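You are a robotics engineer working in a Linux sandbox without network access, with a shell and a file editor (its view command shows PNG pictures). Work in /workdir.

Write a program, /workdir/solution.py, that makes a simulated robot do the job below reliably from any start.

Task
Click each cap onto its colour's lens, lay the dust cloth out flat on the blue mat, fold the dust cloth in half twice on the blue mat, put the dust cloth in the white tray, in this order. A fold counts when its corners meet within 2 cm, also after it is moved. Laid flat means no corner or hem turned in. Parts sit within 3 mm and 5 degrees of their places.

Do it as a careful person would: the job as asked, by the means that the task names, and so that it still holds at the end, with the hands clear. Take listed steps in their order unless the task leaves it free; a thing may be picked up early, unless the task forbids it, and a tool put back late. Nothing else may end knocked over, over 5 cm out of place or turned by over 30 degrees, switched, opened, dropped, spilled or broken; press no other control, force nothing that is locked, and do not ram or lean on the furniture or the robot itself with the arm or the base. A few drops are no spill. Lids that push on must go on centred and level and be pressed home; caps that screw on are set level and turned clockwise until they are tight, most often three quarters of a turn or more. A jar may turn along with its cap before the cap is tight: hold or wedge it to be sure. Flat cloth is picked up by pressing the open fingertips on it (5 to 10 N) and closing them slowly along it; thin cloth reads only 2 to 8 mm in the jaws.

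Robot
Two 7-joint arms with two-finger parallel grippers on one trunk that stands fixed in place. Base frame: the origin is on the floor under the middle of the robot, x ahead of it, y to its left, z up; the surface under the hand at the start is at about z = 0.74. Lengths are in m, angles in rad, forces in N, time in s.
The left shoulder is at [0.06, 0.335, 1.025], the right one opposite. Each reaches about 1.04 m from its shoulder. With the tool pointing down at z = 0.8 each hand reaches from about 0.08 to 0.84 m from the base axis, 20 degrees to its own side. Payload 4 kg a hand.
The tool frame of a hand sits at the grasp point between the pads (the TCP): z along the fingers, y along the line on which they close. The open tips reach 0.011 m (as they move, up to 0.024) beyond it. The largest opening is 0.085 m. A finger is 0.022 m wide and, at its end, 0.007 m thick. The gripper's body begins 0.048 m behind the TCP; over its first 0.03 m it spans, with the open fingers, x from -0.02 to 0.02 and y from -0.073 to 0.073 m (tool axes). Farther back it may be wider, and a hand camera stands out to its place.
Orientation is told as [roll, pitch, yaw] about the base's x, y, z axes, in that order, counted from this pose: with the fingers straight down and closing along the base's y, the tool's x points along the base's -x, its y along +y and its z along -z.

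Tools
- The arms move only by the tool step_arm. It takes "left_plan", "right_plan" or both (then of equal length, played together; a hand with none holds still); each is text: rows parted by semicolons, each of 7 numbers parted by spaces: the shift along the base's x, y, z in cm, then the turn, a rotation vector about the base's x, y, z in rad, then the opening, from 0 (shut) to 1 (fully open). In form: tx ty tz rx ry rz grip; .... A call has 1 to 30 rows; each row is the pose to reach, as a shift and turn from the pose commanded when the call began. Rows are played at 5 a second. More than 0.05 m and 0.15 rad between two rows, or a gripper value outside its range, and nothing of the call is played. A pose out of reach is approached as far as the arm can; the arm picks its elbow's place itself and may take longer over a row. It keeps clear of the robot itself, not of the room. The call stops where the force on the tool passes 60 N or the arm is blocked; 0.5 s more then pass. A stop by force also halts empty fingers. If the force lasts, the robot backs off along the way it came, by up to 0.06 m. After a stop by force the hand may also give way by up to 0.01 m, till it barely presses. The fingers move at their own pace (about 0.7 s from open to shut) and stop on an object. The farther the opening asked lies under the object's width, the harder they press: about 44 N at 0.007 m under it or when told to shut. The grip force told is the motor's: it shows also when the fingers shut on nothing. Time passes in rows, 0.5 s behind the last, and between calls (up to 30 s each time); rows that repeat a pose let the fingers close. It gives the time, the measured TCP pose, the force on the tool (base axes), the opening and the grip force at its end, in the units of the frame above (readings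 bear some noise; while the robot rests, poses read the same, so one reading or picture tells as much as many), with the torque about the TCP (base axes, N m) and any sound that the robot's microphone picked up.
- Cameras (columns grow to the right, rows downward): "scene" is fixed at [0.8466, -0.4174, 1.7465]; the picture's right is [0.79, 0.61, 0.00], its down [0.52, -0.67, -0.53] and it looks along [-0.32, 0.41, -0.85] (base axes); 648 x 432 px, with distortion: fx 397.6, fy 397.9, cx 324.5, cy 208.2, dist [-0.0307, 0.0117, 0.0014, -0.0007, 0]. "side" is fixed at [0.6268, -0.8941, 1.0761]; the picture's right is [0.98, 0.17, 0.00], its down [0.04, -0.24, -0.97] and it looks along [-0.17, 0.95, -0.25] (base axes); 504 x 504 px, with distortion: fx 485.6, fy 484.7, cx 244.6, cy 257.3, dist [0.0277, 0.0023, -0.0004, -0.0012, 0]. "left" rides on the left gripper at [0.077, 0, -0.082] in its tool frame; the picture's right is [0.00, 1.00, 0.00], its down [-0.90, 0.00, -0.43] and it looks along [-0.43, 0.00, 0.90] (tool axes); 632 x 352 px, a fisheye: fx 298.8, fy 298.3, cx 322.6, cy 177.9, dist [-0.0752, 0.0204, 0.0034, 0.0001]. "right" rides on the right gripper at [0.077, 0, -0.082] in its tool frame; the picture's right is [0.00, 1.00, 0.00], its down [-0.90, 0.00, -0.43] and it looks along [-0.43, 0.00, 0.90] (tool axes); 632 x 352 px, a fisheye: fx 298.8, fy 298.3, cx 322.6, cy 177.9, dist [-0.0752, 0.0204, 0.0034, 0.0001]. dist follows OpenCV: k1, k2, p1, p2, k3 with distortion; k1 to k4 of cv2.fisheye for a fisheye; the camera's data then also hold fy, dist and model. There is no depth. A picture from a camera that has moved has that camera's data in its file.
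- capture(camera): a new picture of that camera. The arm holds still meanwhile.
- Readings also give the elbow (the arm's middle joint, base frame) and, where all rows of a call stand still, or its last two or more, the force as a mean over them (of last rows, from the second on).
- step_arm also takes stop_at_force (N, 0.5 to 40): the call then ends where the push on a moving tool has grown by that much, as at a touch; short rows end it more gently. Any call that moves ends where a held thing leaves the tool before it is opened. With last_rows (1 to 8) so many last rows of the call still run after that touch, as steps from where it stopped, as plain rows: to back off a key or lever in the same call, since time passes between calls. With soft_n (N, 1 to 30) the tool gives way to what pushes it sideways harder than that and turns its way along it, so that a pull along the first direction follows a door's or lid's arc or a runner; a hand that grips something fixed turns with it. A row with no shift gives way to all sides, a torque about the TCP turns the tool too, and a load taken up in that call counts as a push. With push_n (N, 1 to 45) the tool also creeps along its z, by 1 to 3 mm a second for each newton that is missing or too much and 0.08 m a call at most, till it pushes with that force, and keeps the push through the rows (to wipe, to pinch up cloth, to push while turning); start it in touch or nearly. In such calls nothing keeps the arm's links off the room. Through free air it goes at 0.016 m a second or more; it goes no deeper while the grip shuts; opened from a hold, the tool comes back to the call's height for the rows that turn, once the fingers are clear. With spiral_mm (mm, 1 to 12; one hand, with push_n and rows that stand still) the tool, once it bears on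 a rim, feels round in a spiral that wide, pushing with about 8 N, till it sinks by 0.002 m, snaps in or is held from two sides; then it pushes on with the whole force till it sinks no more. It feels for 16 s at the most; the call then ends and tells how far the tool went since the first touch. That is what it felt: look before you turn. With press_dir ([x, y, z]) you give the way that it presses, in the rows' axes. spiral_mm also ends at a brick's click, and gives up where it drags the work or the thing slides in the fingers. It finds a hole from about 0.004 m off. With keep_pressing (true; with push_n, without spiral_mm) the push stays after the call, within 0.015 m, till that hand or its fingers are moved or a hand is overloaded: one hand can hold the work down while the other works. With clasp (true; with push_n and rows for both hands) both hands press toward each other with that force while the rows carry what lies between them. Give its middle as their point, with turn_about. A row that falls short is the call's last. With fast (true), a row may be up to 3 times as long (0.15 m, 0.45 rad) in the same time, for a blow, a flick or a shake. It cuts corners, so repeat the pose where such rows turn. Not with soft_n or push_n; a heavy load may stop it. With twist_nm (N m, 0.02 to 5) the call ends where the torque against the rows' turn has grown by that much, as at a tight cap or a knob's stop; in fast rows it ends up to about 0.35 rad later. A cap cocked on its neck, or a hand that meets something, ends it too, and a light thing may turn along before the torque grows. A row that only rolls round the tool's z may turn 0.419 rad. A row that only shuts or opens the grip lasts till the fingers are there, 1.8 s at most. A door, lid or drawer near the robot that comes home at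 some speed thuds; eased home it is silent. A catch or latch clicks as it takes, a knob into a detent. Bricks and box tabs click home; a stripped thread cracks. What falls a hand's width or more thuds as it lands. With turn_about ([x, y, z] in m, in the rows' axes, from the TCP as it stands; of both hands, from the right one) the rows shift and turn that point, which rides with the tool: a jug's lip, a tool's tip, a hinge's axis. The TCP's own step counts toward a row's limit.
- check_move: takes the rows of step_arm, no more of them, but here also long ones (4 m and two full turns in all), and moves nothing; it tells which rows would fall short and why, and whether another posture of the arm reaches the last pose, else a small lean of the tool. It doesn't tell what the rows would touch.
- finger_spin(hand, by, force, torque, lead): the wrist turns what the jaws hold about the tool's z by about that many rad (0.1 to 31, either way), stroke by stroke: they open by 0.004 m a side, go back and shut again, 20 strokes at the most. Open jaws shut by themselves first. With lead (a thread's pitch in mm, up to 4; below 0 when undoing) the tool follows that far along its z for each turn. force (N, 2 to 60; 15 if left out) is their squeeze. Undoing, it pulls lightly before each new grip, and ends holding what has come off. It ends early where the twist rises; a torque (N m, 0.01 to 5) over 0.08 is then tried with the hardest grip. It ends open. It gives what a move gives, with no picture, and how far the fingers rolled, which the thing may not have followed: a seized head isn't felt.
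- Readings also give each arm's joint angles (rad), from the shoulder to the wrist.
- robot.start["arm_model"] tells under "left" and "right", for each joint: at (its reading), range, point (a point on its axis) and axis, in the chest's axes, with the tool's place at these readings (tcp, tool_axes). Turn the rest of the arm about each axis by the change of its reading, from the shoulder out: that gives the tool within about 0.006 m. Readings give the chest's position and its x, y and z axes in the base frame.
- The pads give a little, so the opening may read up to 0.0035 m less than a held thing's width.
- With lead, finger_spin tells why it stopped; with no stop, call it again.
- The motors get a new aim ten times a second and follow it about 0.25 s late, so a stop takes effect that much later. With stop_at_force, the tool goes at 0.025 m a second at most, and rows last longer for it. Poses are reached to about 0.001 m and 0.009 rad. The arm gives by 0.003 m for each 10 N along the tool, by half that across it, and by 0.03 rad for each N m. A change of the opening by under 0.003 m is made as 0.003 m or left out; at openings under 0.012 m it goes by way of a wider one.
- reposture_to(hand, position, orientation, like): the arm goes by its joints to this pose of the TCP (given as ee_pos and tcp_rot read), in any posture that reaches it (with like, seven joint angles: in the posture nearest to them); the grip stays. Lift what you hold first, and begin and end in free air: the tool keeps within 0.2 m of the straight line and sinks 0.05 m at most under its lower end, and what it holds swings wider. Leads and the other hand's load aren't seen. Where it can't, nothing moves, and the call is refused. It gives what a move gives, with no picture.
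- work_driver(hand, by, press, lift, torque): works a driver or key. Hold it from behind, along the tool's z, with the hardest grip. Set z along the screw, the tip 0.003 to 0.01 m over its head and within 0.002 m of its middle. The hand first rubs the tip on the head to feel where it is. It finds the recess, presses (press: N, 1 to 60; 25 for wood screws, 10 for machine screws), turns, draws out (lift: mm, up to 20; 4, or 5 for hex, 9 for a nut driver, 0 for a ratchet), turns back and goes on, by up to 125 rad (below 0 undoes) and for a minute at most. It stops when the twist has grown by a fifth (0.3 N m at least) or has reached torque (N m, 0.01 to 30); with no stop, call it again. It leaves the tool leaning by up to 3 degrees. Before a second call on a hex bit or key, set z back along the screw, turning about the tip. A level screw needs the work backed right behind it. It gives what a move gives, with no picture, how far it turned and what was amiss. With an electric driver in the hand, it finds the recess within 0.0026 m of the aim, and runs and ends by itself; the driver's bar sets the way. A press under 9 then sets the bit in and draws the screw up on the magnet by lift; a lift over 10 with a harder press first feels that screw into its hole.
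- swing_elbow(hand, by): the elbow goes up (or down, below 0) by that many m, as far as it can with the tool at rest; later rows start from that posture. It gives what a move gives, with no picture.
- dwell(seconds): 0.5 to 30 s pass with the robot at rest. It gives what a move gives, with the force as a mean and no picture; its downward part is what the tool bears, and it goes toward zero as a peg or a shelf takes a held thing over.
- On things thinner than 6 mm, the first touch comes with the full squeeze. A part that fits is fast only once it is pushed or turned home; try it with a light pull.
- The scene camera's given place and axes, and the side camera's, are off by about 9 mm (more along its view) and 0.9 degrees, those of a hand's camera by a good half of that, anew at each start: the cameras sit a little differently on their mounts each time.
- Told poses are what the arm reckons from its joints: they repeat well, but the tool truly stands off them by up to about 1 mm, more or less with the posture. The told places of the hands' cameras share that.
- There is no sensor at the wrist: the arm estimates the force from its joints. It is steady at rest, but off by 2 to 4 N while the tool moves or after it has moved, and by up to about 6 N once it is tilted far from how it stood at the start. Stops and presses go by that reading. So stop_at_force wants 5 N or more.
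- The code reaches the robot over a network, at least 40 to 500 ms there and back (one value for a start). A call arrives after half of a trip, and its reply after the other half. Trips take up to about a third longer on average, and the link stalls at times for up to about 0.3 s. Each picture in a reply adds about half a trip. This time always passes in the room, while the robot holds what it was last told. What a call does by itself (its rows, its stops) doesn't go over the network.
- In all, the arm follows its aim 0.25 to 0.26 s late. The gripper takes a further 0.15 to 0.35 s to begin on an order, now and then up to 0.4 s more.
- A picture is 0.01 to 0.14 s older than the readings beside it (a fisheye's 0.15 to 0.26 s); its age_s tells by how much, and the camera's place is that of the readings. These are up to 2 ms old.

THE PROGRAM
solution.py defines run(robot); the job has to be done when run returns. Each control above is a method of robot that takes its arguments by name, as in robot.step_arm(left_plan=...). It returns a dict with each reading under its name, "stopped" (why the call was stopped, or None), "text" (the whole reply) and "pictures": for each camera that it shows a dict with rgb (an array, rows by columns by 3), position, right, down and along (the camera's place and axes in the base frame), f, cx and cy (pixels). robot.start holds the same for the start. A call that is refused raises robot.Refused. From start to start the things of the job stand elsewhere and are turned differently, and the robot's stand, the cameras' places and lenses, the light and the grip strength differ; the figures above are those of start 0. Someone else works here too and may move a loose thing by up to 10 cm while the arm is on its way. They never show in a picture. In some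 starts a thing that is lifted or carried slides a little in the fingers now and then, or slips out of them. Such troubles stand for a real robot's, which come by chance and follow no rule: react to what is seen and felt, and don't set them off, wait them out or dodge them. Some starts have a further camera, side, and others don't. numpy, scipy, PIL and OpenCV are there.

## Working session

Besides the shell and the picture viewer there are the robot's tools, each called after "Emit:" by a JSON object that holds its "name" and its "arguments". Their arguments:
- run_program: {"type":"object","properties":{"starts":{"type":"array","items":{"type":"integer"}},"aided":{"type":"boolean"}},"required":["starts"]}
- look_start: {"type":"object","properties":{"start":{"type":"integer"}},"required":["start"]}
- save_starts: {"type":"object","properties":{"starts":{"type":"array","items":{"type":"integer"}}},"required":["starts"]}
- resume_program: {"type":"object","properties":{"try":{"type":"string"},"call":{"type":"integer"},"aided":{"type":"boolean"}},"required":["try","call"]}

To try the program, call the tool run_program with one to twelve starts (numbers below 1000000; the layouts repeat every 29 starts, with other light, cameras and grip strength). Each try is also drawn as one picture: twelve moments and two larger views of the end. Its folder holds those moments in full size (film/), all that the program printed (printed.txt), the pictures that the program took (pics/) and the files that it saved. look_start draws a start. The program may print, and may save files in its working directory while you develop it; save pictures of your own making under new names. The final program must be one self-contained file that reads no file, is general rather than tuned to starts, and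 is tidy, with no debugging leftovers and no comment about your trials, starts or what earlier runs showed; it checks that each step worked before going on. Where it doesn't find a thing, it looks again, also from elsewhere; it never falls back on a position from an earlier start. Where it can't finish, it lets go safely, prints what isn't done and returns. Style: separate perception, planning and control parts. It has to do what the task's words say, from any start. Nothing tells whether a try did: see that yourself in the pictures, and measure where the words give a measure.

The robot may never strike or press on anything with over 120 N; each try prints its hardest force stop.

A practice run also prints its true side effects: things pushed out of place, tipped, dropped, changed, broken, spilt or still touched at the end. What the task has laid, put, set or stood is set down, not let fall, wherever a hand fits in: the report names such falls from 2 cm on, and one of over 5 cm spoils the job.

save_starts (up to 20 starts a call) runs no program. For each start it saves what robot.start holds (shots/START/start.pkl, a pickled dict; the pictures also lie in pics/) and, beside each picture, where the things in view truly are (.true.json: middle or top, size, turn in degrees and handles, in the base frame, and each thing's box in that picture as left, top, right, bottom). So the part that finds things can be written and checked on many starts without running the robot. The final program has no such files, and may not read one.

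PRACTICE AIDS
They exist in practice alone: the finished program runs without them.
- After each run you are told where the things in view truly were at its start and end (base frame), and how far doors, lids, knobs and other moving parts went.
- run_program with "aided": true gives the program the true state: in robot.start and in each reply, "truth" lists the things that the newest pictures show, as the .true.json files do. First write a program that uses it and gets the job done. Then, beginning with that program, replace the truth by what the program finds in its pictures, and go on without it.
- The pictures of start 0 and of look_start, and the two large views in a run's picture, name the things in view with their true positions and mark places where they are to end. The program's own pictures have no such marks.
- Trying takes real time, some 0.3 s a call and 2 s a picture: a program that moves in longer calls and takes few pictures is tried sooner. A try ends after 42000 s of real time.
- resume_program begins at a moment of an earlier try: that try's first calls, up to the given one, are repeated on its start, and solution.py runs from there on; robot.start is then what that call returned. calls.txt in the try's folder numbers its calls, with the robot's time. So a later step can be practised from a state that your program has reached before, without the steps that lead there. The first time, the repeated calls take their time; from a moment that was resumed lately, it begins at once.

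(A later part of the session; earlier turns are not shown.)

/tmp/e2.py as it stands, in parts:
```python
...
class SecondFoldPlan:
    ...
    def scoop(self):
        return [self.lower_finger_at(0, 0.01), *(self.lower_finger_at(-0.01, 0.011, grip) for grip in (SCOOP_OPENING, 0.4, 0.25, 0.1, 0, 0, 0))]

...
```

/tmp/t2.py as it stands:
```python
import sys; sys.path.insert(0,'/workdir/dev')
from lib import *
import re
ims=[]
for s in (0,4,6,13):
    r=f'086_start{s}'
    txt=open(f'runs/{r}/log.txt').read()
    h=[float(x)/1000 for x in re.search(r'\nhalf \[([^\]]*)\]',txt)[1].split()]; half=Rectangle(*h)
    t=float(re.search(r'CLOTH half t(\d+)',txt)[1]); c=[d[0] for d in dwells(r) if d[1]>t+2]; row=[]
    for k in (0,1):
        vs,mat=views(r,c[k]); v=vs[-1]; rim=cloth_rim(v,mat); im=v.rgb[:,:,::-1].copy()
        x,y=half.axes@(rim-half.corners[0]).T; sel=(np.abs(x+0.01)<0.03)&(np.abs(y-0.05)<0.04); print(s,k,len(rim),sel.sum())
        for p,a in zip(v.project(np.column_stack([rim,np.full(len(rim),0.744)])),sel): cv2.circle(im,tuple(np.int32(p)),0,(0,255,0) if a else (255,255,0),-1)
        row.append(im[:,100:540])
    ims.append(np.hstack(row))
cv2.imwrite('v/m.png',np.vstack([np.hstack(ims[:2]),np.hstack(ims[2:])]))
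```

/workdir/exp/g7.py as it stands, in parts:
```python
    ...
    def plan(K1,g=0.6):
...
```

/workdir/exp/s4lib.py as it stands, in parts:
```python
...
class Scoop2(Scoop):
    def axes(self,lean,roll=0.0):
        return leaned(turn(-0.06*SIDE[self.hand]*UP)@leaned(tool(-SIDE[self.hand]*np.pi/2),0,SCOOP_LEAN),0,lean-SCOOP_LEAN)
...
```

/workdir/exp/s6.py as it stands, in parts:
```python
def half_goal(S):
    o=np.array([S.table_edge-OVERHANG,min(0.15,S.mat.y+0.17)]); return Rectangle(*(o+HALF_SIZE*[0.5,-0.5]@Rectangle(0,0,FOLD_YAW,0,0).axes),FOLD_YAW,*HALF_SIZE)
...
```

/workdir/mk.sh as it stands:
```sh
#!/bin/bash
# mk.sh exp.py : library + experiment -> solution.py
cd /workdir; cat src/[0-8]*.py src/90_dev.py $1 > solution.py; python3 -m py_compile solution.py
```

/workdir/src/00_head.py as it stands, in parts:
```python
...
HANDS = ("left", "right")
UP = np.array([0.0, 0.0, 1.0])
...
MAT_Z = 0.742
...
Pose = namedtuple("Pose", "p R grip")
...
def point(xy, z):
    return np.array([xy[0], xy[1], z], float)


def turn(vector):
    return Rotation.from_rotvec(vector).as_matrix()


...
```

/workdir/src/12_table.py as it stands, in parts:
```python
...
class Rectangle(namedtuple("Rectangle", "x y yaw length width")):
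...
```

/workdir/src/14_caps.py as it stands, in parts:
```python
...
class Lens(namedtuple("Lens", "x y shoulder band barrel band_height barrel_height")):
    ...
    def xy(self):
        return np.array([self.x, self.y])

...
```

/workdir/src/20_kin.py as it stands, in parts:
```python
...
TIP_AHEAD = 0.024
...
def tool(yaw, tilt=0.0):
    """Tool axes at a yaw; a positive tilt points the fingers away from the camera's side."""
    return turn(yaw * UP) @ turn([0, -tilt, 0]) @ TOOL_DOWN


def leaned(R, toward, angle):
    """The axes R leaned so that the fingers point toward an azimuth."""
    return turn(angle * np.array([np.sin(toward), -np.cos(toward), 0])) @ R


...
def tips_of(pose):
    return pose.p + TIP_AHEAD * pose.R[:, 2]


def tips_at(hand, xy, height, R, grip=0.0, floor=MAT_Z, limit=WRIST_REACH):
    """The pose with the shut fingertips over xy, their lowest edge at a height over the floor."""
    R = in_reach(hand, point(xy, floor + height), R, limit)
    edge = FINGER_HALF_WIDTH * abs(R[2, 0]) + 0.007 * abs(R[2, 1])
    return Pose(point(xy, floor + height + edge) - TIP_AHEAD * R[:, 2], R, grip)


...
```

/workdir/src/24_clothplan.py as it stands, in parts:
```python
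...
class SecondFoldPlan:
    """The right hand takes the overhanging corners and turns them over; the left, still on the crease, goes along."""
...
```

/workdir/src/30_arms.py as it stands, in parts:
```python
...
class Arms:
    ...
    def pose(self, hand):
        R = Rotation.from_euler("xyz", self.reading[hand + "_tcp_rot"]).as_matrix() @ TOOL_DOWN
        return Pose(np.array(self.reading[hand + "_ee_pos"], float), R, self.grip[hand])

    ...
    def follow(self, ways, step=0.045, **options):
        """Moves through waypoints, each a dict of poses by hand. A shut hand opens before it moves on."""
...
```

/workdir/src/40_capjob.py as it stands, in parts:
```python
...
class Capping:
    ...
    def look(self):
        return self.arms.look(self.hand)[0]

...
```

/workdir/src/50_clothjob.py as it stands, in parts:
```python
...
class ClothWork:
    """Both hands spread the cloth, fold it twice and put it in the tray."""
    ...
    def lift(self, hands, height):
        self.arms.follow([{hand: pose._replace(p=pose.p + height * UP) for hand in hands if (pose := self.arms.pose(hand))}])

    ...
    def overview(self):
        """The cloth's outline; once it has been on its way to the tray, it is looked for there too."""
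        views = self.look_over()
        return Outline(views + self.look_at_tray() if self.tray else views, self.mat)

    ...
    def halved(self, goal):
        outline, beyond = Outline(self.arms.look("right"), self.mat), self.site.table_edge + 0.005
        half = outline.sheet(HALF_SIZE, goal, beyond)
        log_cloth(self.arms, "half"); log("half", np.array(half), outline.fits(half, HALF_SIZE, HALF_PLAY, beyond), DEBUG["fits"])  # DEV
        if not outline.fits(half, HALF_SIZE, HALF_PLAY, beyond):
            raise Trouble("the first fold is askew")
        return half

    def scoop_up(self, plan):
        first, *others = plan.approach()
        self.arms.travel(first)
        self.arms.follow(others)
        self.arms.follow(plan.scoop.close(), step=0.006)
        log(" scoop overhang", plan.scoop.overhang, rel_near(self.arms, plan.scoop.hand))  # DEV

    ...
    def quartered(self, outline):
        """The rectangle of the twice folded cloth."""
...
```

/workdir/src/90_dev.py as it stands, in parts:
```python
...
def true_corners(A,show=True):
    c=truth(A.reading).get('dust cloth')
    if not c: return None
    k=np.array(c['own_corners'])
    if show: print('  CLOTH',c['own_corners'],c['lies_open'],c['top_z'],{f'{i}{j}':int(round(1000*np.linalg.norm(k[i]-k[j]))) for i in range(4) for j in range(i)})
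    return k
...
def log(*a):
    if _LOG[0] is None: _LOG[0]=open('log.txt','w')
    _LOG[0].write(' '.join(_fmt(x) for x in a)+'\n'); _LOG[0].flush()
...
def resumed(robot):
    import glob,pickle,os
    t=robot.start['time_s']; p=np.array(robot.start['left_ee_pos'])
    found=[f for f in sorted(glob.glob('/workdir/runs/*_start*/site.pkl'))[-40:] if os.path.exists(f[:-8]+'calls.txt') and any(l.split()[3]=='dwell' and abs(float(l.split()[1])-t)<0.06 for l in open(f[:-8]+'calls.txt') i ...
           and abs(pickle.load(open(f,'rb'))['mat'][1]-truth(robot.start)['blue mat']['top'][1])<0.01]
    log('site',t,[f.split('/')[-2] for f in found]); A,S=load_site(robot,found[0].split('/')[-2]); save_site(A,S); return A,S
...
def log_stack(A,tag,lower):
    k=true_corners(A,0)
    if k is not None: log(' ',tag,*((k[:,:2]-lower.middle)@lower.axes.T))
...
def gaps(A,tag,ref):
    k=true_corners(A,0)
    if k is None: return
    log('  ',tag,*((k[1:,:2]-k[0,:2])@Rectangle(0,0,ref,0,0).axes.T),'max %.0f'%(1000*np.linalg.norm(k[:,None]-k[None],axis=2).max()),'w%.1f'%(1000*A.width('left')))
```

```bash
cd /workdir; cat src/00_head.py src/16_cloth.py src/30_arms.py src/35_site.py src/60_run.py
```

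```text
"""Caps the lenses, spreads the dust cloth, folds it twice and puts it in the tray."""
import re
from collections import namedtuple
from contextlib import suppress

import cv2
import numpy as np
from scipy import ndimage
from scipy.spatial.transform import Rotation

HANDS = ("left", "right")
UP = np.array([0.0, 0.0, 1.0])
TABLE_Z = 0.74
MAT_Z = 0.742

DEBUG = {}  # DEV
Pose = namedtuple("Pose", "p R grip")


class Trouble(Exception):
    """A step did not go as planned."""


def unit(v):
    v = np.asarray(v, float)
    return v / np.linalg.norm(v)


def heading(angle):
    return np.array([np.cos(angle), np.sin(angle)])


def azimuth(v):
    return float(np.arctan2(v[1], v[0]))


def wrap(angle, period=2 * np.pi):
    return (angle + period / 2) % period - period / 2


def point(xy, z):
    return np.array([xy[0], xy[1], z], float)


def turn(vector):
    return Rotation.from_rotvec(vector).as_matrix()


def turn_between(first, second):
    return Rotation.from_matrix(second @ first.T).as_rotvec()


def fit(errors, guess, spread, tolerances):
    """Least squares that ignores outliers; each value is expected within its spread of the guess."""
    guess, spread = np.array(guess, float), np.array(spread, float)
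    values = guess.copy()
    for tolerance in tolerances:
        error = errors(values)
        slopes = np.column_stack([(errors(values + step) - error) * 100 for step in np.diag(spread) / 100])
        weighted = slopes.T * (0.1 * tolerance ** 2 / (tolerance ** 2 + error ** 2) ** 2)
        values -= spread * np.linalg.solve(weighted @ slopes + np.eye(len(values)),
                                           weighted @ error + (values - guess) / spread)
    return values


def narrowing(first, last, steps=12):
    return [*np.geomspace(first, last, steps), last, last]



# ---------------------------------------------------------------------------
# Perception: the cloth
# ---------------------------------------------------------------------------

CLOTH_SIZE = np.array([0.398, 0.298])
HALF_SIZE = CLOTH_SIZE / [2, 1]
QUARTER_SIZE = CLOTH_SIZE / 2
HALF_PLAY = 0.006
QUARTER_PLAY = 0.015
# A corner of an outline: the azimuths of its edges, counter-clockwise ahead and behind, and how far from square it is.
Corner = namedtuple("Corner", "xy ahead behind flaw")


def cloth_and_bare(view, mat):
    """The pixels that show the cloth, and those that show what it lies on. On the mat, all that is warm is cloth."""
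    rows, columns = view.hsv.shape[:2]
    coarse = view.on_level(view.bearings(np.mgrid[2:columns:4, 2:rows:4].T), MAT_Z)
    on_mat = cv2.resize(mat.outside(coarse).reshape(-1, (columns + 1) // 4), (columns, rows)) < -0.006
    blue = view.paint("mat")
    lit = view.hsv[..., 2] > 0.7 * np.median(np.append(view.hsv[..., 2][blue & on_mat], 0.4))
    table = view.paint("table") & (view.hsv[..., 1] < 0.33) & ~on_mat
    return view.paint("cloth") | view.paint("warm") & on_mat & lit, (blue | table) & lit


def cloth_rim(view, mat):
    """The exact points where a view shows the cloth ending on what it lies on."""
    cloth, bare = cloth_and_bare(view, mat)
    pixels = view.edges("cloth")
    pixels = pixels[within(grown(cloth, 3) & grown(bare, 4), pixels)]
    return view.on_level(view.bearings(pixels), MAT_Z + 0.002) if len(pixels) else np.zeros((0, 2))


def off_middle(view, mat, xy, outward):
    """How far a place near an edge of the cloth is from that edge's middle; 0 where its ends do not show."""
    rim = cloth_rim(view, mat)
    out, along = Rectangle(0, 0, outward, 0, 0).axes @ (rim[mat.outside(rim) < -0.015] - xy).T
    ends = [along[(np.abs(out + 0.012) < 0.016) & (way * along > 0.08)] for way in (1, -1)]
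    DEBUG["ends"] = [np.median(end) for end in ends if len(end)]  # DEV
    return abs(np.mean([np.median(end) for end in ends])) if min(map(len, ends)) > 5 else 0


def lower_corner(view, near, axes):
    """Where an edge of the lying cloth ends, also in a hand's shadow. The axes point inward: across the edge, and along it."""
    red, _, blue = np.moveaxis(view.smooth, -1, 0)
    warmth = (red - blue) / (red + blue + 0.05)
    pixels = edges(warmth, 0.3)
    pixels = pixels[within(grown(warmth > 0.25, 3) & grown(grown(warmth < -0.1, -1), 4), pixels)]
    rim = (view.on_level(view.bearings(pixels), MAT_Z + 0.003) - near) @ axes.T if len(pixels) else pixels
    x, y = rim[np.all(np.abs(rim - [0, 0.025]) < [0.03, 0.06], axis=1)].T
    if len(x) < 50:
        raise Trouble("the lower half is not in sight")
    inward, slope = fit(lambda values: x - values[0] - values[1] * y, [0, 0], [0.02, 0.2], narrowing(0.02, 0.001))
    end = y[np.abs(x - inward - slope * y) < 0.005].min() + 0.002
    return near + [inward + slope * end, end] @ axes


class Outline:
    """The cloth's outline from above, as some views agree on it."""

    def __init__(self, views, mat):
        self.mat = mat
        self.chart = chart = Chart(mat.middle - [0.36, 0.42], mat.middle + [0.26, 0.62], 0.002)
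        drawn = np.max([chart.draw(view, np.dstack(cloth_and_bare(view, mat)), MAT_Z) for view in views], 0)
        found = patches(grown(grown((drawn[..., 0] > 0.3) & (drawn[..., 1] < 0.8), -1), 1), 1500)
        if not found:
            raise Trouble("the cloth is not in sight")
        self.mask = ndimage.binary_fill_holes(grown(grown(found[0], 2), -2))
        self.area = self.mask.sum() * chart.cell ** 2
        self.depths = chart.cell * np.where(self.mask, ndimage.distance_transform_edt(self.mask) - 0.5,
                                            0.5 - ndimage.distance_transform_edt(~self.mask))
        cells = max(cv2.findContours(np.uint8(self.mask), cv2.RETR_EXTERNAL, cv2.CHAIN_APPROX_NONE)[0], key=len)
        self.border = evenly(chart.place(cells[:, 0, ::-1]), chart.cell)
        rim = np.vstack([cloth_rim(view, mat) for view in views])
        self.rim = rim[np.abs(self.depth(rim)) < 0.005]

    def depth(self, xy):
        """How far points lie inside the outline; below 0 outside."""
        charted = np.clip(xy, self.chart.xy[1, 1], self.chart.xy[-2, -2])
        return self.chart.read(self.depths, charted) - np.linalg.norm(xy - charted, axis=-1)

    def corners(self):
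        """The outline's points that may be corners of the cloth, in counter-clockwise order."""
        ahead, behind = (np.roll(self.border, shift, 0) - self.border for shift in (-10, 10))
        angles = (np.arctan2(*behind.T[::-1]) - np.arctan2(*ahead.T[::-1])) % (2 * np.pi)
        sharpest = (angles == ndimage.minimum_filter1d(angles, 17, mode="wrap")) & (angles < 2.25)
        found = []
        for index in np.nonzero(sharpest)[0]:
            sides = [line_through(self.border[(index + way * np.arange(3, 15)) % len(angles)]) for way in (1, -1)]
            (first, ahead, bent), (second, behind, more_bent) = sides
            share = np.linalg.lstsq(np.array([ahead, -behind]).T, second - first, rcond=None)[0][0]
            xy = first + share * ahead
            if np.linalg.norm(xy - self.border[index]) > 0.008:
                xy = self.border[index]
            skew = abs(wrap(azimuth(behind) - azimuth(ahead) - np.pi / 2))
            found.append(Corner(xy, azimuth(ahead), azimuth(behind), skew + 200 * (bent + more_bent)))
        return found

    def sheet(self, size, guess=None, beyond=0.0):
        """The rectangle of about this size that fits the part of the outline beyond some x."""
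        guess = guess or Rectangle.around(self.border)
        rim = self.rim[self.rim[:, 0] > beyond]
        return Rectangle(*fit(lambda values: Rectangle(*values).outside(rim), [*guess[:3], *size],
                              [0.02, 0.02, 0.1, 0.01, 0.01], narrowing(0.02, 0.002)))

    def corner_near(self, xy, radius, flaw=9.0):
        """The squarest corner near a place, or None."""
        near = [corner for corner in self.corners() if np.linalg.norm(corner.xy - xy) < radius and corner.flaw < flaw]
        return min(near, key=lambda corner: corner.flaw, default=None)

    def least_spans(self, corners):
        """The least length and the least width between facing points of the edges that join four corners."""
        count = len(self.border)
        ends = [np.linalg.norm(self.border - xy, axis=1).argmin() for xy in corners]
        sides = [self.border[np.int32(first + np.linspace(0.04, 0.96, 24) * ((last - first) % count)) % count]
                 for first, last in zip(ends, np.roll(ends, -1))]
        return np.array([np.linalg.norm(sides[k] - sides[k + 2][::-1], axis=1).min() for k in (1, 0)])

    def flat_corners(self):
        """The cloth's corners if it lies flat on the mat, lengthwise, with nothing turned in; else None."""
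        corners = [self.corner_near(xy, 0.025, 0.55) for xy in self.sheet(CLOTH_SIZE).corners]
        DEBUG["flat"] = ["%.2f" % k.flaw if k else "-" for k in corners]  # DEV
        if None in corners:
            return None
        corners = np.array([corner.xy for corner in corners])
        DEBUG["flat"] += [self.least_spans(corners), self.mat.outside(corners).max()]  # DEV
        flat = np.all(self.least_spans(corners) > CLOTH_SIZE - [0.008, 0.012]) and self.mat.outside(corners).max() < 0.002
        return corners if flat else None

    def fits(self, sheet, size, play, beyond=0.0):
        """Whether, within some play, a sheet fitted to the outline has the size that it should and nothing juts out from it."""
        off = sheet.outside(self.rim[self.rim[:, 0] > beyond])
        DEBUG["fits"] = (np.array(sheet[3:]) - size, np.percentile(off, [2, 10, 50, 90, 98]), len(off))  # DEV
        return len(off) > 50 and np.all(np.abs(sheet[3:] - size) < play) and np.percentile(off, 96) < play

    def matches(self, view, xy, radius):
        """Whether a later view, also one from close by, shows the cloth round a place as it was."""
        cloth, bare = (mask[::4, ::4].ravel() for mask in cloth_and_bare(view, self.mat))
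        rays = view.bearings(np.argwhere(np.ones(view.hsv[::4, ::4, 0].shape))[:, ::-1] * 4)
        depths = [self.depth(view.on_level(rays, MAT_Z + height)) for height in (0, 0.01, 0.02, 0.03)]
        near = np.linalg.norm(view.on_level(rays, MAT_Z) - xy, axis=1) < radius
        wrong = cloth & (np.max(depths, 0) < -0.007) | bare & (depths[0] > 0.007)
        DEBUG["match"] = "%.3f" % ((wrong & near).sum() / ((cloth | bare) & near).sum())  # DEV
        return (wrong & near).sum() < 0.03 * ((cloth | bare) & near).sum()


def evenly(loop, spacing):
    """A closed line smoothed, turned counter-clockwise and evenly spaced."""
    loop = ndimage.gaussian_filter1d(loop, 1, axis=0, mode="wrap")
    if cv2.contourArea(np.float32(loop), oriented=True) < 0:
        loop = loop[::-1]
    loop = np.vstack([loop, loop[:1]])
    way = np.append(0, np.cumsum(np.linalg.norm(np.diff(loop, axis=0), axis=1)))
    return np.column_stack([np.interp(np.arange(0, way[-1], spacing), way, values) for values in loop.T])


def line_through(points):
    """The middle of some points, their direction from the first to the last, and their scatter across it."""
    middle = points.mean(0)
    _, spreads, (way, _) = np.linalg.svd(points - middle)
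    return middle, way * np.sign(way @ (points[-1] - points[0])), spreads[1] / np.sqrt(len(points))

# ---------------------------------------------------------------------------
# Control: the arms
# ---------------------------------------------------------------------------

EMPTY_WIDTH = 0.001
USUAL_POSTURE = [0, 0.5, 0, 1.4, 0, 1.3, 0]


class Arms:
    """Plays absolute poses on the robot and keeps its newest readings."""

    def __init__(self, robot):
        self.robot = robot
        self.reading = robot.start
        self.snaps = 0
        self.mounts = {camera: np.zeros(6) for camera in robot.start["pictures"]}
        self.grip = {hand: min(1.0, robot.start[hand + "_width"] / FULL_OPENING) for hand in HANDS}

    def pose(self, hand):
        R = Rotation.from_euler("xyz", self.reading[hand + "_tcp_rot"]).as_matrix() @ TOOL_DOWN
        return Pose(np.array(self.reading[hand + "_ee_pos"], float), R, self.grip[hand])

    def width(self, hand):
        return self.reading[hand + "_width"]

    def force(self, hand):  # DEV
        return np.array(self.reading[hand + "_force"], float)  # DEV
  # DEV
    def note(self, reading):
        self.reading = reading
        self.snaps += any(line.startswith("heard") and ("snap" in line or "click" in line)
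                          for line in reading["text"].splitlines())
        return reading

    def holds(self, hand):
        return self.grip[hand] == 0 and self.width(hand) > EMPTY_WIDTH

    def send(self, rows, options):
        plans = {}
        for hand, poses in rows.items():
            now = self.pose(hand)
            plans[hand + "_plan"] = "; ".join(
                " ".join("%.4f" % value for value in [*(100 * (pose.p - now.p)), *turn_between(now.R, pose.R), pose.grip])
                for pose in poses)
        try:
            self.note(self.robot.step_arm(**plans, **options))
        except self.robot.Refused as refusal:
            raise Trouble(f"a move was refused: {refusal}") from refusal
        log_step(self, rows, options)  # DEV
        return self.reading["stopped"] or ""

    def play(self, rows, **options):
        """Plays rows of poses, a list for each hand, to their end or to a touch that the options wait for."""
        count = max(len(poses) for poses in rows.values())
        rows = {hand: poses + poses[-1:] * (count - len(poses)) for hand, poses in rows.items()}
        gaps = [hand_gap(*(rows[hand][k] if hand in rows else self.pose(hand) for hand in HANDS)) for k in range(count)]
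        if min(gaps) < min(0, hand_gap(*map(self.pose, HANDS)) - 0.002):
            raise Trouble("the hands would meet")
        first = 0
        while True:
            part = {hand: poses[first:first + 30] for hand, poses in rows.items()}
            stopped = self.send(part, options)
            last_row = re.search(r"in row (\d+)", stopped)
            played = int(last_row[1]) if last_row else min(30, count - first)
            self.grip.update({hand: poses[played - 1].grip for hand, poses in part.items()})
            missed = max(np.linalg.norm(self.pose(hand).p - poses[played - 1].p) for hand, poses in part.items())
            if "blocked" in stopped or "its limit" in stopped or "out of reach" in self.reading["text"] and missed > 0.008:
                raise Trouble("an arm could not go on")
            if first + played == count or stopped and "left the tool" not in stopped:
                return
            first += max(played - 1, 1)

    def follow(self, ways, step=0.045, **options):
        """Moves through waypoints, each a dict of poses by hand. A shut hand opens before it moves on."""
        now = {hand: self.pose(hand) for way in ways for hand in way}
        rows = {hand: [] for hand in now}
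        for way in ways:
            goal = {**now, **{hand: reachable(hand, pose) for hand, pose in way.items()}}
            opens = any(now[hand].grip == 0 < goal[hand].grip for hand in now)
            count = max(rows_between(now[hand], goal[hand], step) for hand in now)
            for hand in now:
                rows[hand] += [now[hand]._replace(grip=goal[hand].grip)] * opens
                rows[hand] += [between(now[hand], goal[hand], k / count) for k in range(1, count + 1)]
            now = goal
        self.play(rows, **options)

    def winding(self, hand):
        model = self.robot.start["arm_model"][hand]
        return np.pi + np.sign(np.dot(model["axis"][6], model["tool_axes"][2])) * self.reading[hand + "_joint angles"][6]

    def travel(self, goals, **options):
        """Moves through free air, rolling each wrist the way round that keeps it off its stop."""
        goals, rolls = {hand: reachable(hand, goal) for hand, goal in goals.items()}, {}
        for hand, goal in goals.items():
            shortest = swing_and_roll(self.pose(hand).R, goal.R)[1]
            wound, wanted = self.winding(hand), winding(hand, goal)
            rolls[hand] = wanted - wound + wrap(shortest - wanted + wound)
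            if abs(wrap(wanted)) < WRIST_SLACK and -WRIST_SLACK < wound + shortest < 2 * np.pi + 2 * WRIST_SLACK:
                rolls[hand] = shortest
        count = max(rows_between(self.pose(hand), goal, 0.045, rolls[hand]) for hand, goal in goals.items())
        self.play({hand: [between(self.pose(hand), goal, k / count, rolls[hand]) for k in range(1, count + 1)]
                   for hand, goal in goals.items()}, **options)

    def straighten(self, hand, goal):
        """Goes to a pose by the joints, so that shoulder and wrist end up bent the usual way round, far from their ends."""
        angles = Rotation.from_matrix(goal.R @ TOOL_DOWN).as_euler("xyz")
        try:
            self.note(self.robot.reposture_to(hand=hand, position=goal.p.tolist(), orientation=angles.tolist(), like=USUAL_POSTURE))
        except self.robot.Refused:
            log("straighten refused")  # DEV
            self.travel({hand: goal})
        log("straighten", self.reading["time_s"], str(self.reading[hand + "_joint angles"]))  # DEV

    def look(self, *cameras):
        """Pictures taken once the arms have come to rest."""
        self.note(self.robot.dwell(seconds=0.5))
        return [View(self.robot.capture(camera=camera)["pictures"][camera], self.mounts[camera]) for camera in cameras]

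# ---------------------------------------------------------------------------
# Control: looking round
# ---------------------------------------------------------------------------

class Site:
    """The fixed things of the workplace, measured from several sides by both hand cameras."""

    def __init__(self, arms):
        self.arms = arms
        self.views = {hand: [View(arms.robot.start["pictures"][hand], arms.mounts[hand])] for hand in HANDS}
        for hand in HANDS:
            if arms.reading[hand + "_joint angles"][1] < 0:
                arms.straighten(hand, arms.pose(hand))
        self.mat = self.first_sight_of_mat()
        self.visit(survey_poses(self.mat))
        self.mats = {hand: calibrate(self.views[hand], self.mat) for hand in HANDS}
        self.mat = Rectangle(*np.mean(list(self.mats.values()), 0))
        self.table_edge = table_front(self.views["right"], self.mats["right"]) or table_front(self.views["left"], self.mats["left"])

    def visit(self, poses):
        """Takes a picture from each pose, in the order that rolls the wrists least."""
        ordered = {hand: sorted(stops, key=lambda pose: abs(winding(hand, pose) - self.arms.winding(hand)))
                   for hand, stops in poses.items()}
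        for stop in zip(*ordered.values()):
            self.arms.travel(dict(zip(ordered, stop)))
            for hand, view in zip(ordered, self.arms.look(*ordered)):
                self.views[hand].append(view)

    def first_sight_of_mat(self):
        try:
            return rough_mat([self.views[hand][0] for hand in HANDS])
        except Trouble:
            self.visit({hand: [Pose(np.array([0.5, side * 0.2, 1.1]), tool(side * 0.4), 1)]
                        for hand, side in zip(HANDS, (1, -1))})
            return rough_mat([self.views[hand][-1] for hand in HANDS])



# ---------------------------------------------------------------------------
# The job
# ---------------------------------------------------------------------------

def cap_lenses(arms, site):
    """Gives the colours that are left undone."""
    try:
        return Capping(arms, site).cap_all()
    except Trouble as trouble:
        print(f"caps: {trouble}")
        return CAP_COLOURS


def run(robot):
    arms = Arms(robot)
    try:
        site = Site(arms)
    except Trouble as trouble:
        print(f"Not done: any of the job, as {trouble}.")
        return
    save_site(arms, site)  # DEV
    undone = [f"the {colour} cap" for colour in cap_lenses(arms, site)]
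    log("CAPS", undone, arms.reading["time_s"])  # DEV
    undone += ClothWork(arms, site).finish()
    print(f"Not done: {', '.join(undone)}." if undone else "Done: the lenses are capped and the folded cloth is in the tray.")
    log("DONE", undone, arms.reading["time_s"])  # DEV
```

```bash
cd /workdir; cat src/90_dev.py; cat exp/s6.py; cat exp/a3.py; cat exp/full.py; cat dev/sum.py dev/lg.sh
```

```text
import time as _time
_T=[_time.time()]
QUIET=[True]
def log_step(A,rows,options):
    r=A.reading; gap=min(hand_gap(*[rows[h][k] if h in rows else A.pose(h) for h in HANDS]) for k in range(len(next(iter(rows.values())))))
    odd=['GAP %.3f'%gap]*(gap<0.015)+[l[:150] for l in r['text'].split('\n') if 'out of reach' in l or l.startswith('heard') and 'snap' not in l]
    for h in rows:
        j=r[h+'_joint angles']
        if j[1]<0.2 or abs(j[0])>1.8 or abs(j[6])>2.95: odd.append('%s joints %s'%(h,j))
    if QUIET[0] and not odd and (not r['stopped'] or 'spiral_mm' in options or 'left the tool' in r['stopped']): return
    log('  STEP t=%.1f'%r['time_s'],(r['stopped'] or '')[:110],odd or '',' | '.join('%s %s F%s w%.4f'%(h[0],r[h+'_ee_pos'],r[h+'_force'],r[h+'_width']) for h in rows))
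def truth(r):
    return {t['name']:t for t in (r.get('truth') or [])}
def true_corners(A,show=True):
    c=truth(A.reading).get('dust cloth')
    if not c: return None
    k=np.array(c['own_corners'])
    if show: print('  CLOTH',c['own_corners'],c['lies_open'],c['top_z'],{f'{i}{j}':int(round(1000*np.linalg.norm(k[i]-k[j]))) for i in range(4) for j in range(i)})
    return k
def pinch(A,tg,g0=0.55,force=7,n=10,shift=None,g1=0):
    A.follow([{h:tips_at(h,xy,0.035,R,g0) for h,(xy,R) in tg.items()},{h:tips_at(h,xy,0.002,R,g0) for h,(xy,R) in tg.items()}])
    rows={}
    for h in tg:
        p=A.pose(h); s=shift[h] if shift else np.zeros(3)
        rows[h]=[p]*2+[Pose(p.p+s*k/n,p.R,g0+(g1-g0)*k/n) for k in range(1,n+1)]+[Pose(p.p+s,p.R,g1)]
    return A.play(rows,push_n=force)
def chk(A,hand,poses):
    now=A.pose(hand)
    plan="; ".join(" ".join("%.4f"%v for v in [*(100*(p.p-now.p)),*turn_between(now.R,p.R),p.grip]) for p in poses)
    t=A.robot.check_move(**{hand+'_plan':plan})['text']
    return 'ok' if t.startswith('every') else t[26:200]
def lower_tip_at(p,R,grip):
    w=grip*FULL_OPENING; n=R[:,1]*np.sign(R[2,1])
    return Pose(np.array(p)+n*w/2-(TIP_AHEAD-0.013*grip**2)*R[:,2],R,grip)

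np.set_printoptions(precision=4,suppress=True,legacy='1.25')
def _fmt(a):
    if isinstance(a,(float,np.floating)): return '%.4f'%a
    if isinstance(a,np.ndarray): return '['+' '.join('%.0f'%(1000*x) if abs(x)>0.02 else '%.1f'%(1000*x) for x in a.ravel())+']'
    if isinstance(a,(tuple,list)): return '('+' '.join(_fmt(x) for x in a)+')'
    return str(a)
_LOG=[None]
def log(*a):
    if _LOG[0] is None: _LOG[0]=open('log.txt','w')
    _LOG[0].write(' '.join(_fmt(x) for x in a)+'\n'); _LOG[0].flush()
def true_cap(A,c):
    t=truth(A.reading).get(c+' lens cap'); return t and (np.array(t['centre']),t['tilt'])
def log_cloth(A,tag):
    c=truth(A.reading).get('dust cloth')
    if not c: return None
    k=np.array(c['own_corners']); d={f'{i}{j}':int(round(1000*np.linalg.norm(k[i]-k[j]))) for i in range(4) for j in range(i)}
    near=' '.join('%s:%d'%(a,b) for a,b in d.items() if b<100)
    log(' CLOTH',tag,'t%.0f'%A.reading['time_s'],*(k[:2] if near.count(':')>1 else k),near,'open %.2f'%c['lies_open'],'top %.3f'%c['top_z'])
    return k
def rel(A,hand,p):
    q=A.pose(hand); return (p-tips_of(q))@q.R
def rel_near(A,hand):
    k=true_corners(A,0)
    if k is None: return ''
    t=tips_of(A.pose(hand)); i=np.linalg.norm(k-t,axis=1).argmin(); return ('%s c%d w%.1f'%(hand[0],i,1000*A.width(hand)),rel(A,hand,k[i]))
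def true_ends(A,hand):
    k=true_corners(A,0)
    if k is None: return ''
    t=tips_of(A.pose(hand)); i=np.argsort(np.abs(k[:,1]-t[1]))[:2]
    return [rel(A,hand,k[j]) for j in i]
def save_site(A,S):
    import pickle
    pickle.dump(dict(mounts=A.mounts,mat=tuple(S.mat),mats={h:tuple(m) for h,m in S.mats.items()},edge=S.table_edge,model=A.robot.start['arm_model']),open('site.pkl','wb'))
def load_site(robot,name):
    import pickle
    d=pickle.load(open(f'/workdir/runs/{name}/site.pkl','rb')); robot.start.setdefault('pictures',{}); robot.start['arm_model']=d['model']
    A=Arms(robot); A.mounts=d['mounts']; S=Site.__new__(Site); S.arms=A; S.mat=Rectangle(*d['mat']); S.mats={h:Rectangle(*m) for h,m in d['mats'].items()}; S.table_edge=d['edge']
    for h in HANDS:
        if A.width(h)<0.007: A.grip[h]=0
    return A,S
def resumed(robot):
    import glob,pickle,os
    t=robot.start['time_s']; p=np.array(robot.start['left_ee_pos'])
    found=[f for f in sorted(glob.glob('/workdir/runs/*_start*/site.pkl'))[-40:] if os.path.exists(f[:-8]+'calls.txt') and any(l.split()[3]=='dwell' and abs(float(l.split()[1])-t)<0.06 for l in open(f[:-8]+'calls.txt') if len(l.split())>3)
           and abs(pickle.load(open(f,'rb'))['mat'][1]-truth(robot.start)['blue mat']['top'][1])<0.01]
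    log('site',t,[f.split('/')[-2] for f in found]); A,S=load_site(robot,found[0].split('/')[-2]); save_site(A,S); return A,S
def variant(options):
    import os
    f='/workdir/exp/counter'; k=int(open(f).read()); open(f,'w').write(str(k+1)); v=options[k%len(options)]; log('VARIANT',k,v); return v
def log_stack(A,tag,lower):
    k=true_corners(A,0)
    if k is not None: log(' ',tag,*((k[:,:2]-lower.middle)@lower.axes.T))
def peek(A,hand,T,phi,elev=0.6,d=0.16):
    R=tool(phi,np.pi/2-elev-0.445); cam=np.array(T)-d*np.array([np.cos(elev)*np.cos(phi),np.cos(elev)*np.sin(phi),-np.sin(elev)])
    g=Pose(cam-R@[0.077,0,-0.082],R,1); up=g._replace(p=g.p+0.08*UP)
    A.travel({hand:up}); A.follow([{hand:g}]); v=A.look(hand)[0]; A.follow([{hand:up}]); return v
def gaps(A,tag,ref):
    k=true_corners(A,0)
    if k is None: return
    log('  ',tag,*((k[1:,:2]-k[0,:2])@Rectangle(0,0,ref,0,0).axes.T),'max %.0f'%(1000*np.linalg.norm(k[:,None]-k[None],axis=2).max()),'w%.1f'%(1000*A.width('left')))
def half_goal(S):
    o=np.array([S.table_edge-OVERHANG,min(0.15,S.mat.y+0.17)]); return Rectangle(*(o+HALF_SIZE*[0.5,-0.5]@Rectangle(0,0,FOLD_YAW,0,0).axes),FOLD_YAW,*HALF_SIZE)
def run(robot):
    A,S=resumed(robot); W=ClothWork(A,S)
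    try:
        half=W.halved(half_goal(S)); plan=SecondFoldPlan(half,S.table_edge); W.scoop_up(plan)
        held={h:tips_of(A.pose(h))[:2] for h in HANDS}; way=held['left']-held['right']; yaw0=half.yaw-0.05
        rel_=way@Rectangle(0,0,yaw0,0,0).axes.T; log('rel',rel_)
        spots={'right':np.array([0.019,-0.0125]),'left':np.array([0.019-0.003,-0.0125])+rel_}
        start=Rectangle(*(held['right']-spots['right']@Rectangle(0,0,yaw0,0,0).axes),yaw0,0,0)
        def at(F,back,h,roll,lean,grip=0):
            R=turn((F.yaw-yaw0)*UP)@plan.scoop.axes(lean,roll); xy={k:F.middle+(spots[k]-[0,back])@F.axes for k in HANDS}
            return {'right':Pose(point(xy['right'],MAT_Z+0.003+h)-TIP_AHEAD*R[:,2],R,grip),
                    'left':tips_at('left',xy['left'],h-0.008*np.sin(roll),leaned(leaned(tool(F.yaw+np.pi/2),F.yaw,-0.45),F.yaw+np.pi/2,0.45*roll),grip)}
        F=Rectangle(0.465,min(0.15,S.mat.y+0.17),0.2,0,0); mix=lambda s:Rectangle(*np.average([start,F],0,[1-s,s]))
        def st(tag,G=F): A.look('left','right','scene'); log_stack(A,tag,G)
        A.follow([at(start,0.005,0.04,0.3,1.35),at(mix(0.5),0.03,0.12,0.9,1.25),at(F,0.03,0.22,1.4,1.1),at(F,-0.03,0.31,1.57,1.1)],step=0.03); st('hang')
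        A.follow([at(F,-0.04,0.28,1.57,1.1),at(F,-0.02,0.245,1.6,1.1),at(F,0.12,0.15,1.7,1.1)],step=0.025); st('laid')
        k=true_corners(A,0); G=Rectangle(*k[[0,3],:2].mean(0),F.yaw,0,0)
        A.follow([at(G,0.155,0.10,1.5,1.1)],step=0.02); st('turn',G)
        A.follow([at(G,0.102,0.073,0.9,1.0),at(G,0.048,0.047,0.4,0.9)],step=0.02); st('back',G)
        A.follow([at(G,0.008,0.028,0.1,0.8),at(G,0,0.014,0,0.75)],step=0.015); st('landed',G)
        P=at(G,0,0.014,0,0.75); r=P['right']
        A.follow([{'right':Pose(r.p+point(-0.015*G.axes[0],0.05),r.R,0.25)}],step=0.03); st('r up',G)
        A.follow([{"left":tips_at("left",tips_of(P['left'])[:2]+0.025*G.axes[0],0.05,P['left'].R,0.3)}],step=0.015); st('l up',G); gaps(A,'END',G.yaw)
    except Exception as t:
        import traceback; log('CRASH',traceback.format_exc()[-300:])
CLOTH_TRIES=1
def run(robot):
    try:
        A=Arms(robot); S=Site(A); save_site(A,S); W=ClothWork(A,S); DEBUG['lenient']=1
        TUNE['more'],TUNE['scale']=variant([(0.008,1.0),(0.002,1.06),(0.01,1.06)])
        log('DONE',W.finish())
    except Exception as e:
        import traceback; log('CRASH',traceback.format_exc()[-600:])
CLOTH_TRIES=4
_run=run
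def run(robot):
    try: _run(robot)
    except Exception as e:
        import traceback; log('CRASH',traceback.format_exc()[-900:])
import sys,re,glob
for d in sorted(glob.glob(f'/workdir/runs/{sys.argv[1]}_start*')):
    t=open(d+'/log.txt').read(); g=lambda p: re.findall(p,t)
    print(d.split('start')[-1].rjust(3),'caps',*g(r'CAPS (.*)'),'| spreads',len(g(r'\nspread')),'slides',len(g(r' slide ')),'| half',*g(r'CLOTH half.*\] (\d\d:.*) open'),'| before',*g(r'before (.*) w'),'| end',*g(r'  stow (.*) w')[-1:],'|',*g(r'DONE (.*)'),*g(r'(CRASH)'))
    tr=g(r'TROUBLE (.*)')
    if tr: print('      ','; '.join(f'{x} x{tr.count(x)}' for x in dict.fromkeys(tr)))
#!/bin/bash
# lg.sh run [grep-v pattern]
for d in /workdir/runs/$1_start*; do echo "== ${d##*start}"; grep -v "${2:-^$}" $d/log.txt | cut -c1-${3:-200}; done
```

```bash
cd /workdir; cat runs/141_start3/log.txt; cat src/20_kin.py; cat dev/t2.py dev/film.py
```

```text
site 298.4000 (122_start3 126_start3 130_start3 132_start3 135_start3)
 CLOTH half t300 [502 -133 744] [400 143 728] 21:2 30:2 open 0.51 top 0.770
half [534 39 395 197 300] True ([-1.6 1.9] [-1.4 -1.0 0.0 2.6 3.5] 532)
 scoop overhang 0.0332 (r c1 w2.4 [-12.3 0.1 -19.0])
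rel [162 -1.7]
  hang [-2.7 6.7] [10.4 16.3] [8.3 15.7] [-2.8 -3.5]
  laid [27 -2.4] [9.3 -136] [7.1 -136] [27 -42]
  turn [-5.0 -9.7] [9.1 -167] [6.9 -167] [7.6 -48]
  back [-4.8 -8.7] [5.5 -49] [5.5 -49] [6.6 -48]
  landed [-10.3 -5.6] [3.8 -1.3] [4.2 0.7] [16.1 -47]
  r up [-8.4 -6.0] [2.3 6.2] [1.3 6.4] [17.0 -47]
  l up [-8.4 -6.0] [2.3 6.2] [1.3 6.4] [17.0 -47]
   END [10.6 12.1] [9.6 12.3] [25 -41] max 56 w25.1

# ---------------------------------------------------------------------------
# Planning: hand poses
# ---------------------------------------------------------------------------

TOOL_DOWN = np.diag([-1.0, 1.0, -1.0])
SHOULDER = {"left": np.array([0.06, 0.335, 1.025]), "right": np.array([0.06, -0.335, 1.025])}
UPPER_ARM, FOREARM = 0.42, 0.315
WRIST_BACK = 0.309
WRIST_NEAREST, WRIST_REACH, WRIST_FARTHEST = 0.252, 0.718, 0.731
WRIST_SLACK = 0.2
TIP_AHEAD = 0.024
FINGER_HALF_WIDTH = 0.011
FULL_OPENING = 0.085
# Balls (x, y, z, radius) in the tool frame that enclose a hand, its camera and its wrist.
HAND_BALLS = np.array([
    [0, 0, 0.008, 0.016], [0, 0.035, -0.035, 0.022], [0, -0.035, -0.035, 0.022],
    [0, 0.045, -0.07, 0.022], [0, -0.045, -0.07, 0.022], [0, 0, -0.11, 0.042],
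    [0, 0, -0.16, 0.042], [0, 0, -0.21, 0.042], [0, 0, -0.26, 0.046], [0, 0, -0.309, 0.058],
    [0.085, 0, -0.098, 0.024], [0.058, 0.03, -0.155, 0.025], [0.058, -0.03, -0.155, 0.025],
    [-0.04, 0, -0.11, 0.026]])


def tool(yaw, tilt=0.0):
    """Tool axes at a yaw; a positive tilt points the fingers away from the camera's side."""
    return turn(yaw * UP) @ turn([0, -tilt, 0]) @ TOOL_DOWN


def leaned(R, toward, angle):
    """The axes R leaned so that the fingers point toward an azimuth."""
    return turn(angle * np.array([np.sin(toward), -np.cos(toward), 0])) @ R


def wrist_distance(hand, tcp, R):
    return np.linalg.norm(tcp - WRIST_BACK * R[:, 2] - SHOULDER[hand])


def in_reach(hand, tips, R, limit=WRIST_REACH):
    """R, leaned about the fingertips as little as the arm's reach demands."""
    axis = unit(np.cross(R[:, 2], tips - SHOULDER[hand]))
    for angle in np.arange(0, 1.6, 0.01) * np.sign(wrist_distance(hand, tips - TIP_AHEAD * R[:, 2], R) - 0.5):
        leaning = turn(angle * axis) @ R
        if WRIST_NEAREST <= wrist_distance(hand, tips - TIP_AHEAD * leaning[:, 2], leaning) <= limit:
            break
    return leaning


def tip_ahead(grip):
    """How far the fingertips reach beyond the TCP at an opening."""
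    return TIP_AHEAD - 0.013 * grip ** 2


def tips_of(pose):
    return pose.p + TIP_AHEAD * pose.R[:, 2]


def tips_at(hand, xy, height, R, grip=0.0, floor=MAT_Z, limit=WRIST_REACH):
    """The pose with the shut fingertips over xy, their lowest edge at a height over the floor."""
    R = in_reach(hand, point(xy, floor + height), R, limit)
    edge = FINGER_HALF_WIDTH * abs(R[2, 0]) + 0.007 * abs(R[2, 1])
    return Pose(point(xy, floor + height + edge) - TIP_AHEAD * R[:, 2], R, grip)


def reachable(hand, pose):
    """A pose, leaned about the fingertips where the arm could not take it otherwise."""
    R = in_reach(hand, tips_of(pose), pose.R, WRIST_FARTHEST)
    return Pose(tips_of(pose) - TIP_AHEAD * R[:, 2], R, pose.grip)


def balls(pose):
    return pose.p + HAND_BALLS[:, :3] @ pose.R.T


def hand_gap(first, second):
    """The clearance between two hands."""
    apart = np.linalg.norm(balls(first)[:, None] - balls(second)[None], axis=2)
    return float((apart - HAND_BALLS[:, 3, None] - HAND_BALLS[None, :, 3]).min())


def swing_and_roll(first, second):
    """The turn that aligns two tools' fingers, and the roll about the fingers that then remains."""
    axis = np.cross(first[:, 2], second[:, 2])
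    swing = axis * np.arctan2(np.linalg.norm(axis), first[:, 2] @ second[:, 2]) / max(np.linalg.norm(axis), 1e-9)
    rest = (turn(swing) @ first).T @ second
    return swing, float(np.arctan2(rest[1, 0], rest[0, 0]))


def rows_between(first, second, step, roll=None):
    """How many rows a move takes, so that none goes farther than a step or turns too much."""
    swing, shortest = swing_and_roll(first.R, second.R)
    angle = np.hypot(np.linalg.norm(swing), shortest if roll is None else roll)
    return int(np.ceil(max(np.linalg.norm(second.p - first.p) / step, angle / 0.14, 1)))


def between(first, second, share, roll=None):
    swing, shortest = swing_and_roll(first.R, second.R)
    R = turn(share * swing) @ first.R @ turn(share * (shortest if roll is None else roll) * UP)
    return Pose(first.p + share * (second.p - first.p), R, second.grip)


def winding(hand, pose):
    """How far a pose rolls the wrist from its stop (0 to 2 pi), where the camera faces the raised elbow."""
    wrist = pose.p - WRIST_BACK * pose.R[:, 2]
    way = unit(wrist - SHOULDER[hand])
    span = min(np.linalg.norm(wrist - SHOULDER[hand]), UPPER_ARM + FOREARM)
    along = (UPPER_ARM ** 2 - FOREARM ** 2 + span ** 2) / (2 * span)
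    elbow = SHOULDER[hand] + along * way + np.sqrt(max(UPPER_ARM ** 2 - along ** 2, 0)) * unit(UP - way * way[2])
    return -azimuth((elbow - wrist) @ pose.R) % (2 * np.pi)

from lib import *
rows=[]; cam,idx,box=sys.argv[1].split(':'); idx=[int(k) for k in idx.split(',')]; x0,y0,w,h=[int(k) for k in box.split(',')]
for r in sys.argv[2:]:
    fs=sorted(glob.glob(glob.glob(f'/workdir/runs/{r}_start*')[0]+f'/pics/*_{cam}.png'))
    rows.append(np.hstack([cv2.resize(cv2.imread(fs[k])[y0:y0+h,x0:x0+w],(300,int(300*h/w)),interpolation=cv2.INTER_CUBIC) for k in idx]))
cv2.imwrite('/tmp/m.png',np.vstack(rows))
import sys; sys.path.insert(0,'/workdir/dev')
from lib import *
r=glob.glob(f'/workdir/runs/{sys.argv[1]}_start*')[0]; n=int(sys.argv[2]); m=pickle.load(open(r+'/site.pkl','rb'))['mat']; cols=[]
for l,rr,sc in zip(*(sorted(glob.glob(f'{r}/pics/*{c}.png'))[-n:] for c in ('left','right','scene'))):
    v=View(load(sc),np.zeros(6)); c=v.project(np.array([0.54,m[1]-0.01,0.78])); k=np.linalg.norm(v.told_place-[0.54,m[1],0.78]); w=int(0.36*v.focal[0]/k)
    s=cv2.resize(cv2.getRectSubPix(v.rgb[:,:,::-1].copy(),(w,int(w*0.75)),tuple(map(float,c))),(320,240),interpolation=cv2.INTER_CUBIC)
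    cols.append(np.vstack([cv2.resize(cv2.imread(f)[:,60:572],(320,220),interpolation=cv2.INTER_AREA) for f in (l,rr)]+[s]))
cols+=[cols[0]*0]*(-len(cols)%4)
cv2.imwrite('/workdir/v/a.png',np.vstack([np.hstack(cols[i:i+4]) for i in range(0,len(cols),4)]))
```

```bash
cd /workdir; cat > exp/s7.py <<'EOF'
def run(robot):
    A,S=resumed(robot); W=ClothWork(A,S)
    try:
        half=W.halved(half_goal(S)); plan=SecondFoldPlan(half,S.table_edge); W.scoop_up(plan)
        held={h:tips_of(A.pose(h))[:2] for h in HANDS}; way=held['left']-held['right']; yaw0=half.yaw-0.05
        rel_=way@Rectangle(0,0,yaw0,0,0).axes.T; log('rel',rel_)
        spots={'right':np.array([0.019,-0.0125]),'left':np.array([0.019-0.003,-0.0125])+rel_}
        start=Rectangle(*(held['right']-spots['right']@Rectangle(0,0,yaw0,0,0).axes),yaw0,0,0)
        def at(F,back,h,roll,lean,grip=0):
            R=turn((F.yaw-yaw0)*UP)@plan.scoop.axes(lean,roll); xy={k:F.middle+(spots[k]-[0,back])@F.axes for k in HANDS}
            return {'right':Pose(point(xy['right'],MAT_Z+0.003+h)-TIP_AHEAD*R[:,2],R,grip),
                    'left':tips_at('left',xy['left'],h-0.008*np.sin(roll),leaned(leaned(tool(F.yaw+np.pi/2),F.yaw,-0.45),F.yaw+np.pi/2,0.45*roll),grip)}
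        F=Rectangle(0.475,min(0.08,S.mat.y+0.1),0.1,0,0); mix=lambda s:Rectangle(*np.average([start,F],0,[1-s,s]))
        def st(tag,G=F,cams=('scene',)): A.look(*cams); log_stack(A,tag,G)
        A.follow([at(start,0.005,0.04,0.3,1.35),at(mix(0.3),0.03,0.12,0.9,1.25),at(mix(0.6),0.02,0.22,1.4,1.1),at(F,-0.09,0.31,1.57,1.1)],step=0.03); st('hang')
        A.follow([at(F,-0.08,0.295,1.57,1.1),at(F,-0.01,0.27,1.6,1.1),at(F,0.07,0.24,1.7,1.1)],step=0.02); st('drag')
        A.follow([at(F,0.13,0.19,1.7,1.1),at(F,0.16,0.13,1.7,1.1),at(F,0.155,0.10,1.5,1.1)],step=0.02); st('turn',F,('left','right','scene'))
        k=true_corners(A,0); G=Rectangle(*k[[0,3],:2].mean(0),F.yaw,0,0)
        A.follow([at(G,0.102,0.073,0.9,1.0)],step=0.02); st('back1',G,('left','right','scene'))
        A.follow([at(G,0.048,0.047,0.4,0.9)],step=0.02); st('back2',G,('left','right','scene'))
        k=true_corners(A,0); G=Rectangle(*k[[0,3],:2].mean(0),F.yaw,0,0)
        A.follow([at(G,0.008,0.028,0.1,0.8),at(G,0,0.014,0,0.75)],step=0.015); st('landed',G,('left','right','scene'))
        P=at(G,0,0.014,0,0.75); r=P['right']
        A.follow([{'right':Pose(r.p+point(-0.015*G.axes[0],0.05),r.R,0.25)}],step=0.03); st('r up',G)
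        A.follow([{"left":tips_at("left",tips_of(P['left'])[:2]+0.025*G.axes[0],0.05,P['left'].R,0.3)}],step=0.015); st('l up',G); gaps(A,'END',G.yaw)
        W.lift(HANDS,0.08); W.quartered(W.overview())
    except Exception as t:
        import traceback; log('CRASH',traceback.format_exc()[-300:])
EOF
./mk.sh exp/s7.py; ls runs | tail -14
```

```text
128_start26
129_start23
130_start3
131_start20
132_start3
133_start23
134_start26
135_start3
136_start20
137_start23
138_start3
139_start3
140_start3
141_start3
```

Emit:
{"name": "resume_program", "arguments": {"try": "134_start26", "call": 249, "aided": true}}

```text
start 26: the program ran to its end; ended at 372 s after 0 calls; force stops 0; side effects: lc cloth is still touched; picture: runs/142_start26/film.png
truly, at the start (base frame, m): purple lens cap middle [0.732, -0.282, 0.746], turned 120.0 degrees; red lens cap middle [0.648, -0.287, 0.746], turned -174.0 degrees; yellow lens cap middle [0.447, -0.266, 0.746], turned -52.0 degrees; green lens cap middle [0.497, -0.421, 0.746], turned 167.0 degrees; blue lens cap middle [0.566, -0.297, 0.746], turned -166.0 degrees; dust cloth middle [0.639, 0.078, 0.751], its own corners [[0.485, -0.102, 0.743], [0.642, -0.056, 0.743], [0.8, 0.25, 0.761], [0.658, 0.205, 0.743]], 39% lying open; blue mat top [0.675, 0.09, 0.742], turned -90.0 degrees; white tray top [0.68, 0.485, 0.744], turned -87.0 degrees; chamber cover middle [0.58, -0.47, 0.757], turned -90.0 degrees
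truly, at the end (base frame, m): purple lens cap middle [0.503, -0.22, 0.776], turned 114.0 degrees; red lens cap middle [0.607, -0.371, 0.746], turned -178.0 degrees; yellow lens cap middle [0.611, -0.22, 0.79], turned -39.0 degrees; green lens cap middle [0.67, -0.22, 0.778], turned -130.0 degrees; blue lens cap middle [0.733, -0.22, 0.786], turned -169.0 degrees; dust cloth middle [0.537, 0.041, 0.744], its own corners [[0.501, -0.133, 0.744], [0.401, 0.144, 0.728], [0.399, 0.148, 0.728], [0.501, -0.133, 0.746]], 52% lying open; blue mat top [0.675, 0.09, 0.742], turned -90.0 degrees; white tray top [0.68, 0.485, 0.744], turned -87.0 degrees; white tray middle [0.68, 0.485, 0.755], turned -87.0 degrees
```

```bash
cd /workdir; cat runs/142_start26/log.txt; tail -5 runs/142_start26/calls.txt; grep -n dwell runs/142_start26/calls.txt | tail -12
```

```text
site 371.5000 (122_start26 123_start26 124_start26 128_start26 134_start26)
CRASH Traceback (most recent call last):
  File "solution.py", line 2001, in run
    half=W.halved(half_goal(S)); plan=SecondFoldPlan(half,S.table_edge); W.scoop_up(plan)
                  ^^^^^^^^^
NameError: name 'half_goal' is not defined

245 364.2 s step_arm
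246 365.9 s step_arm
247 367.1 s step_arm
248 370.3 s step_arm
249 371.5 s dwell
179:179 239.8 s dwell
191:191 263.8 s dwell
195:195 271.4 s dwell
199:199 276.4 s dwell
203:203 281.9 s dwell
209:209 290.6 s dwell
213:213 296.3 s dwell
222:222 325.3 s dwell
231:231 340.2 s dwell
236:236 347.2 s dwell
241:241 356.0 s dwell
249:249 371.5 s dwell
```

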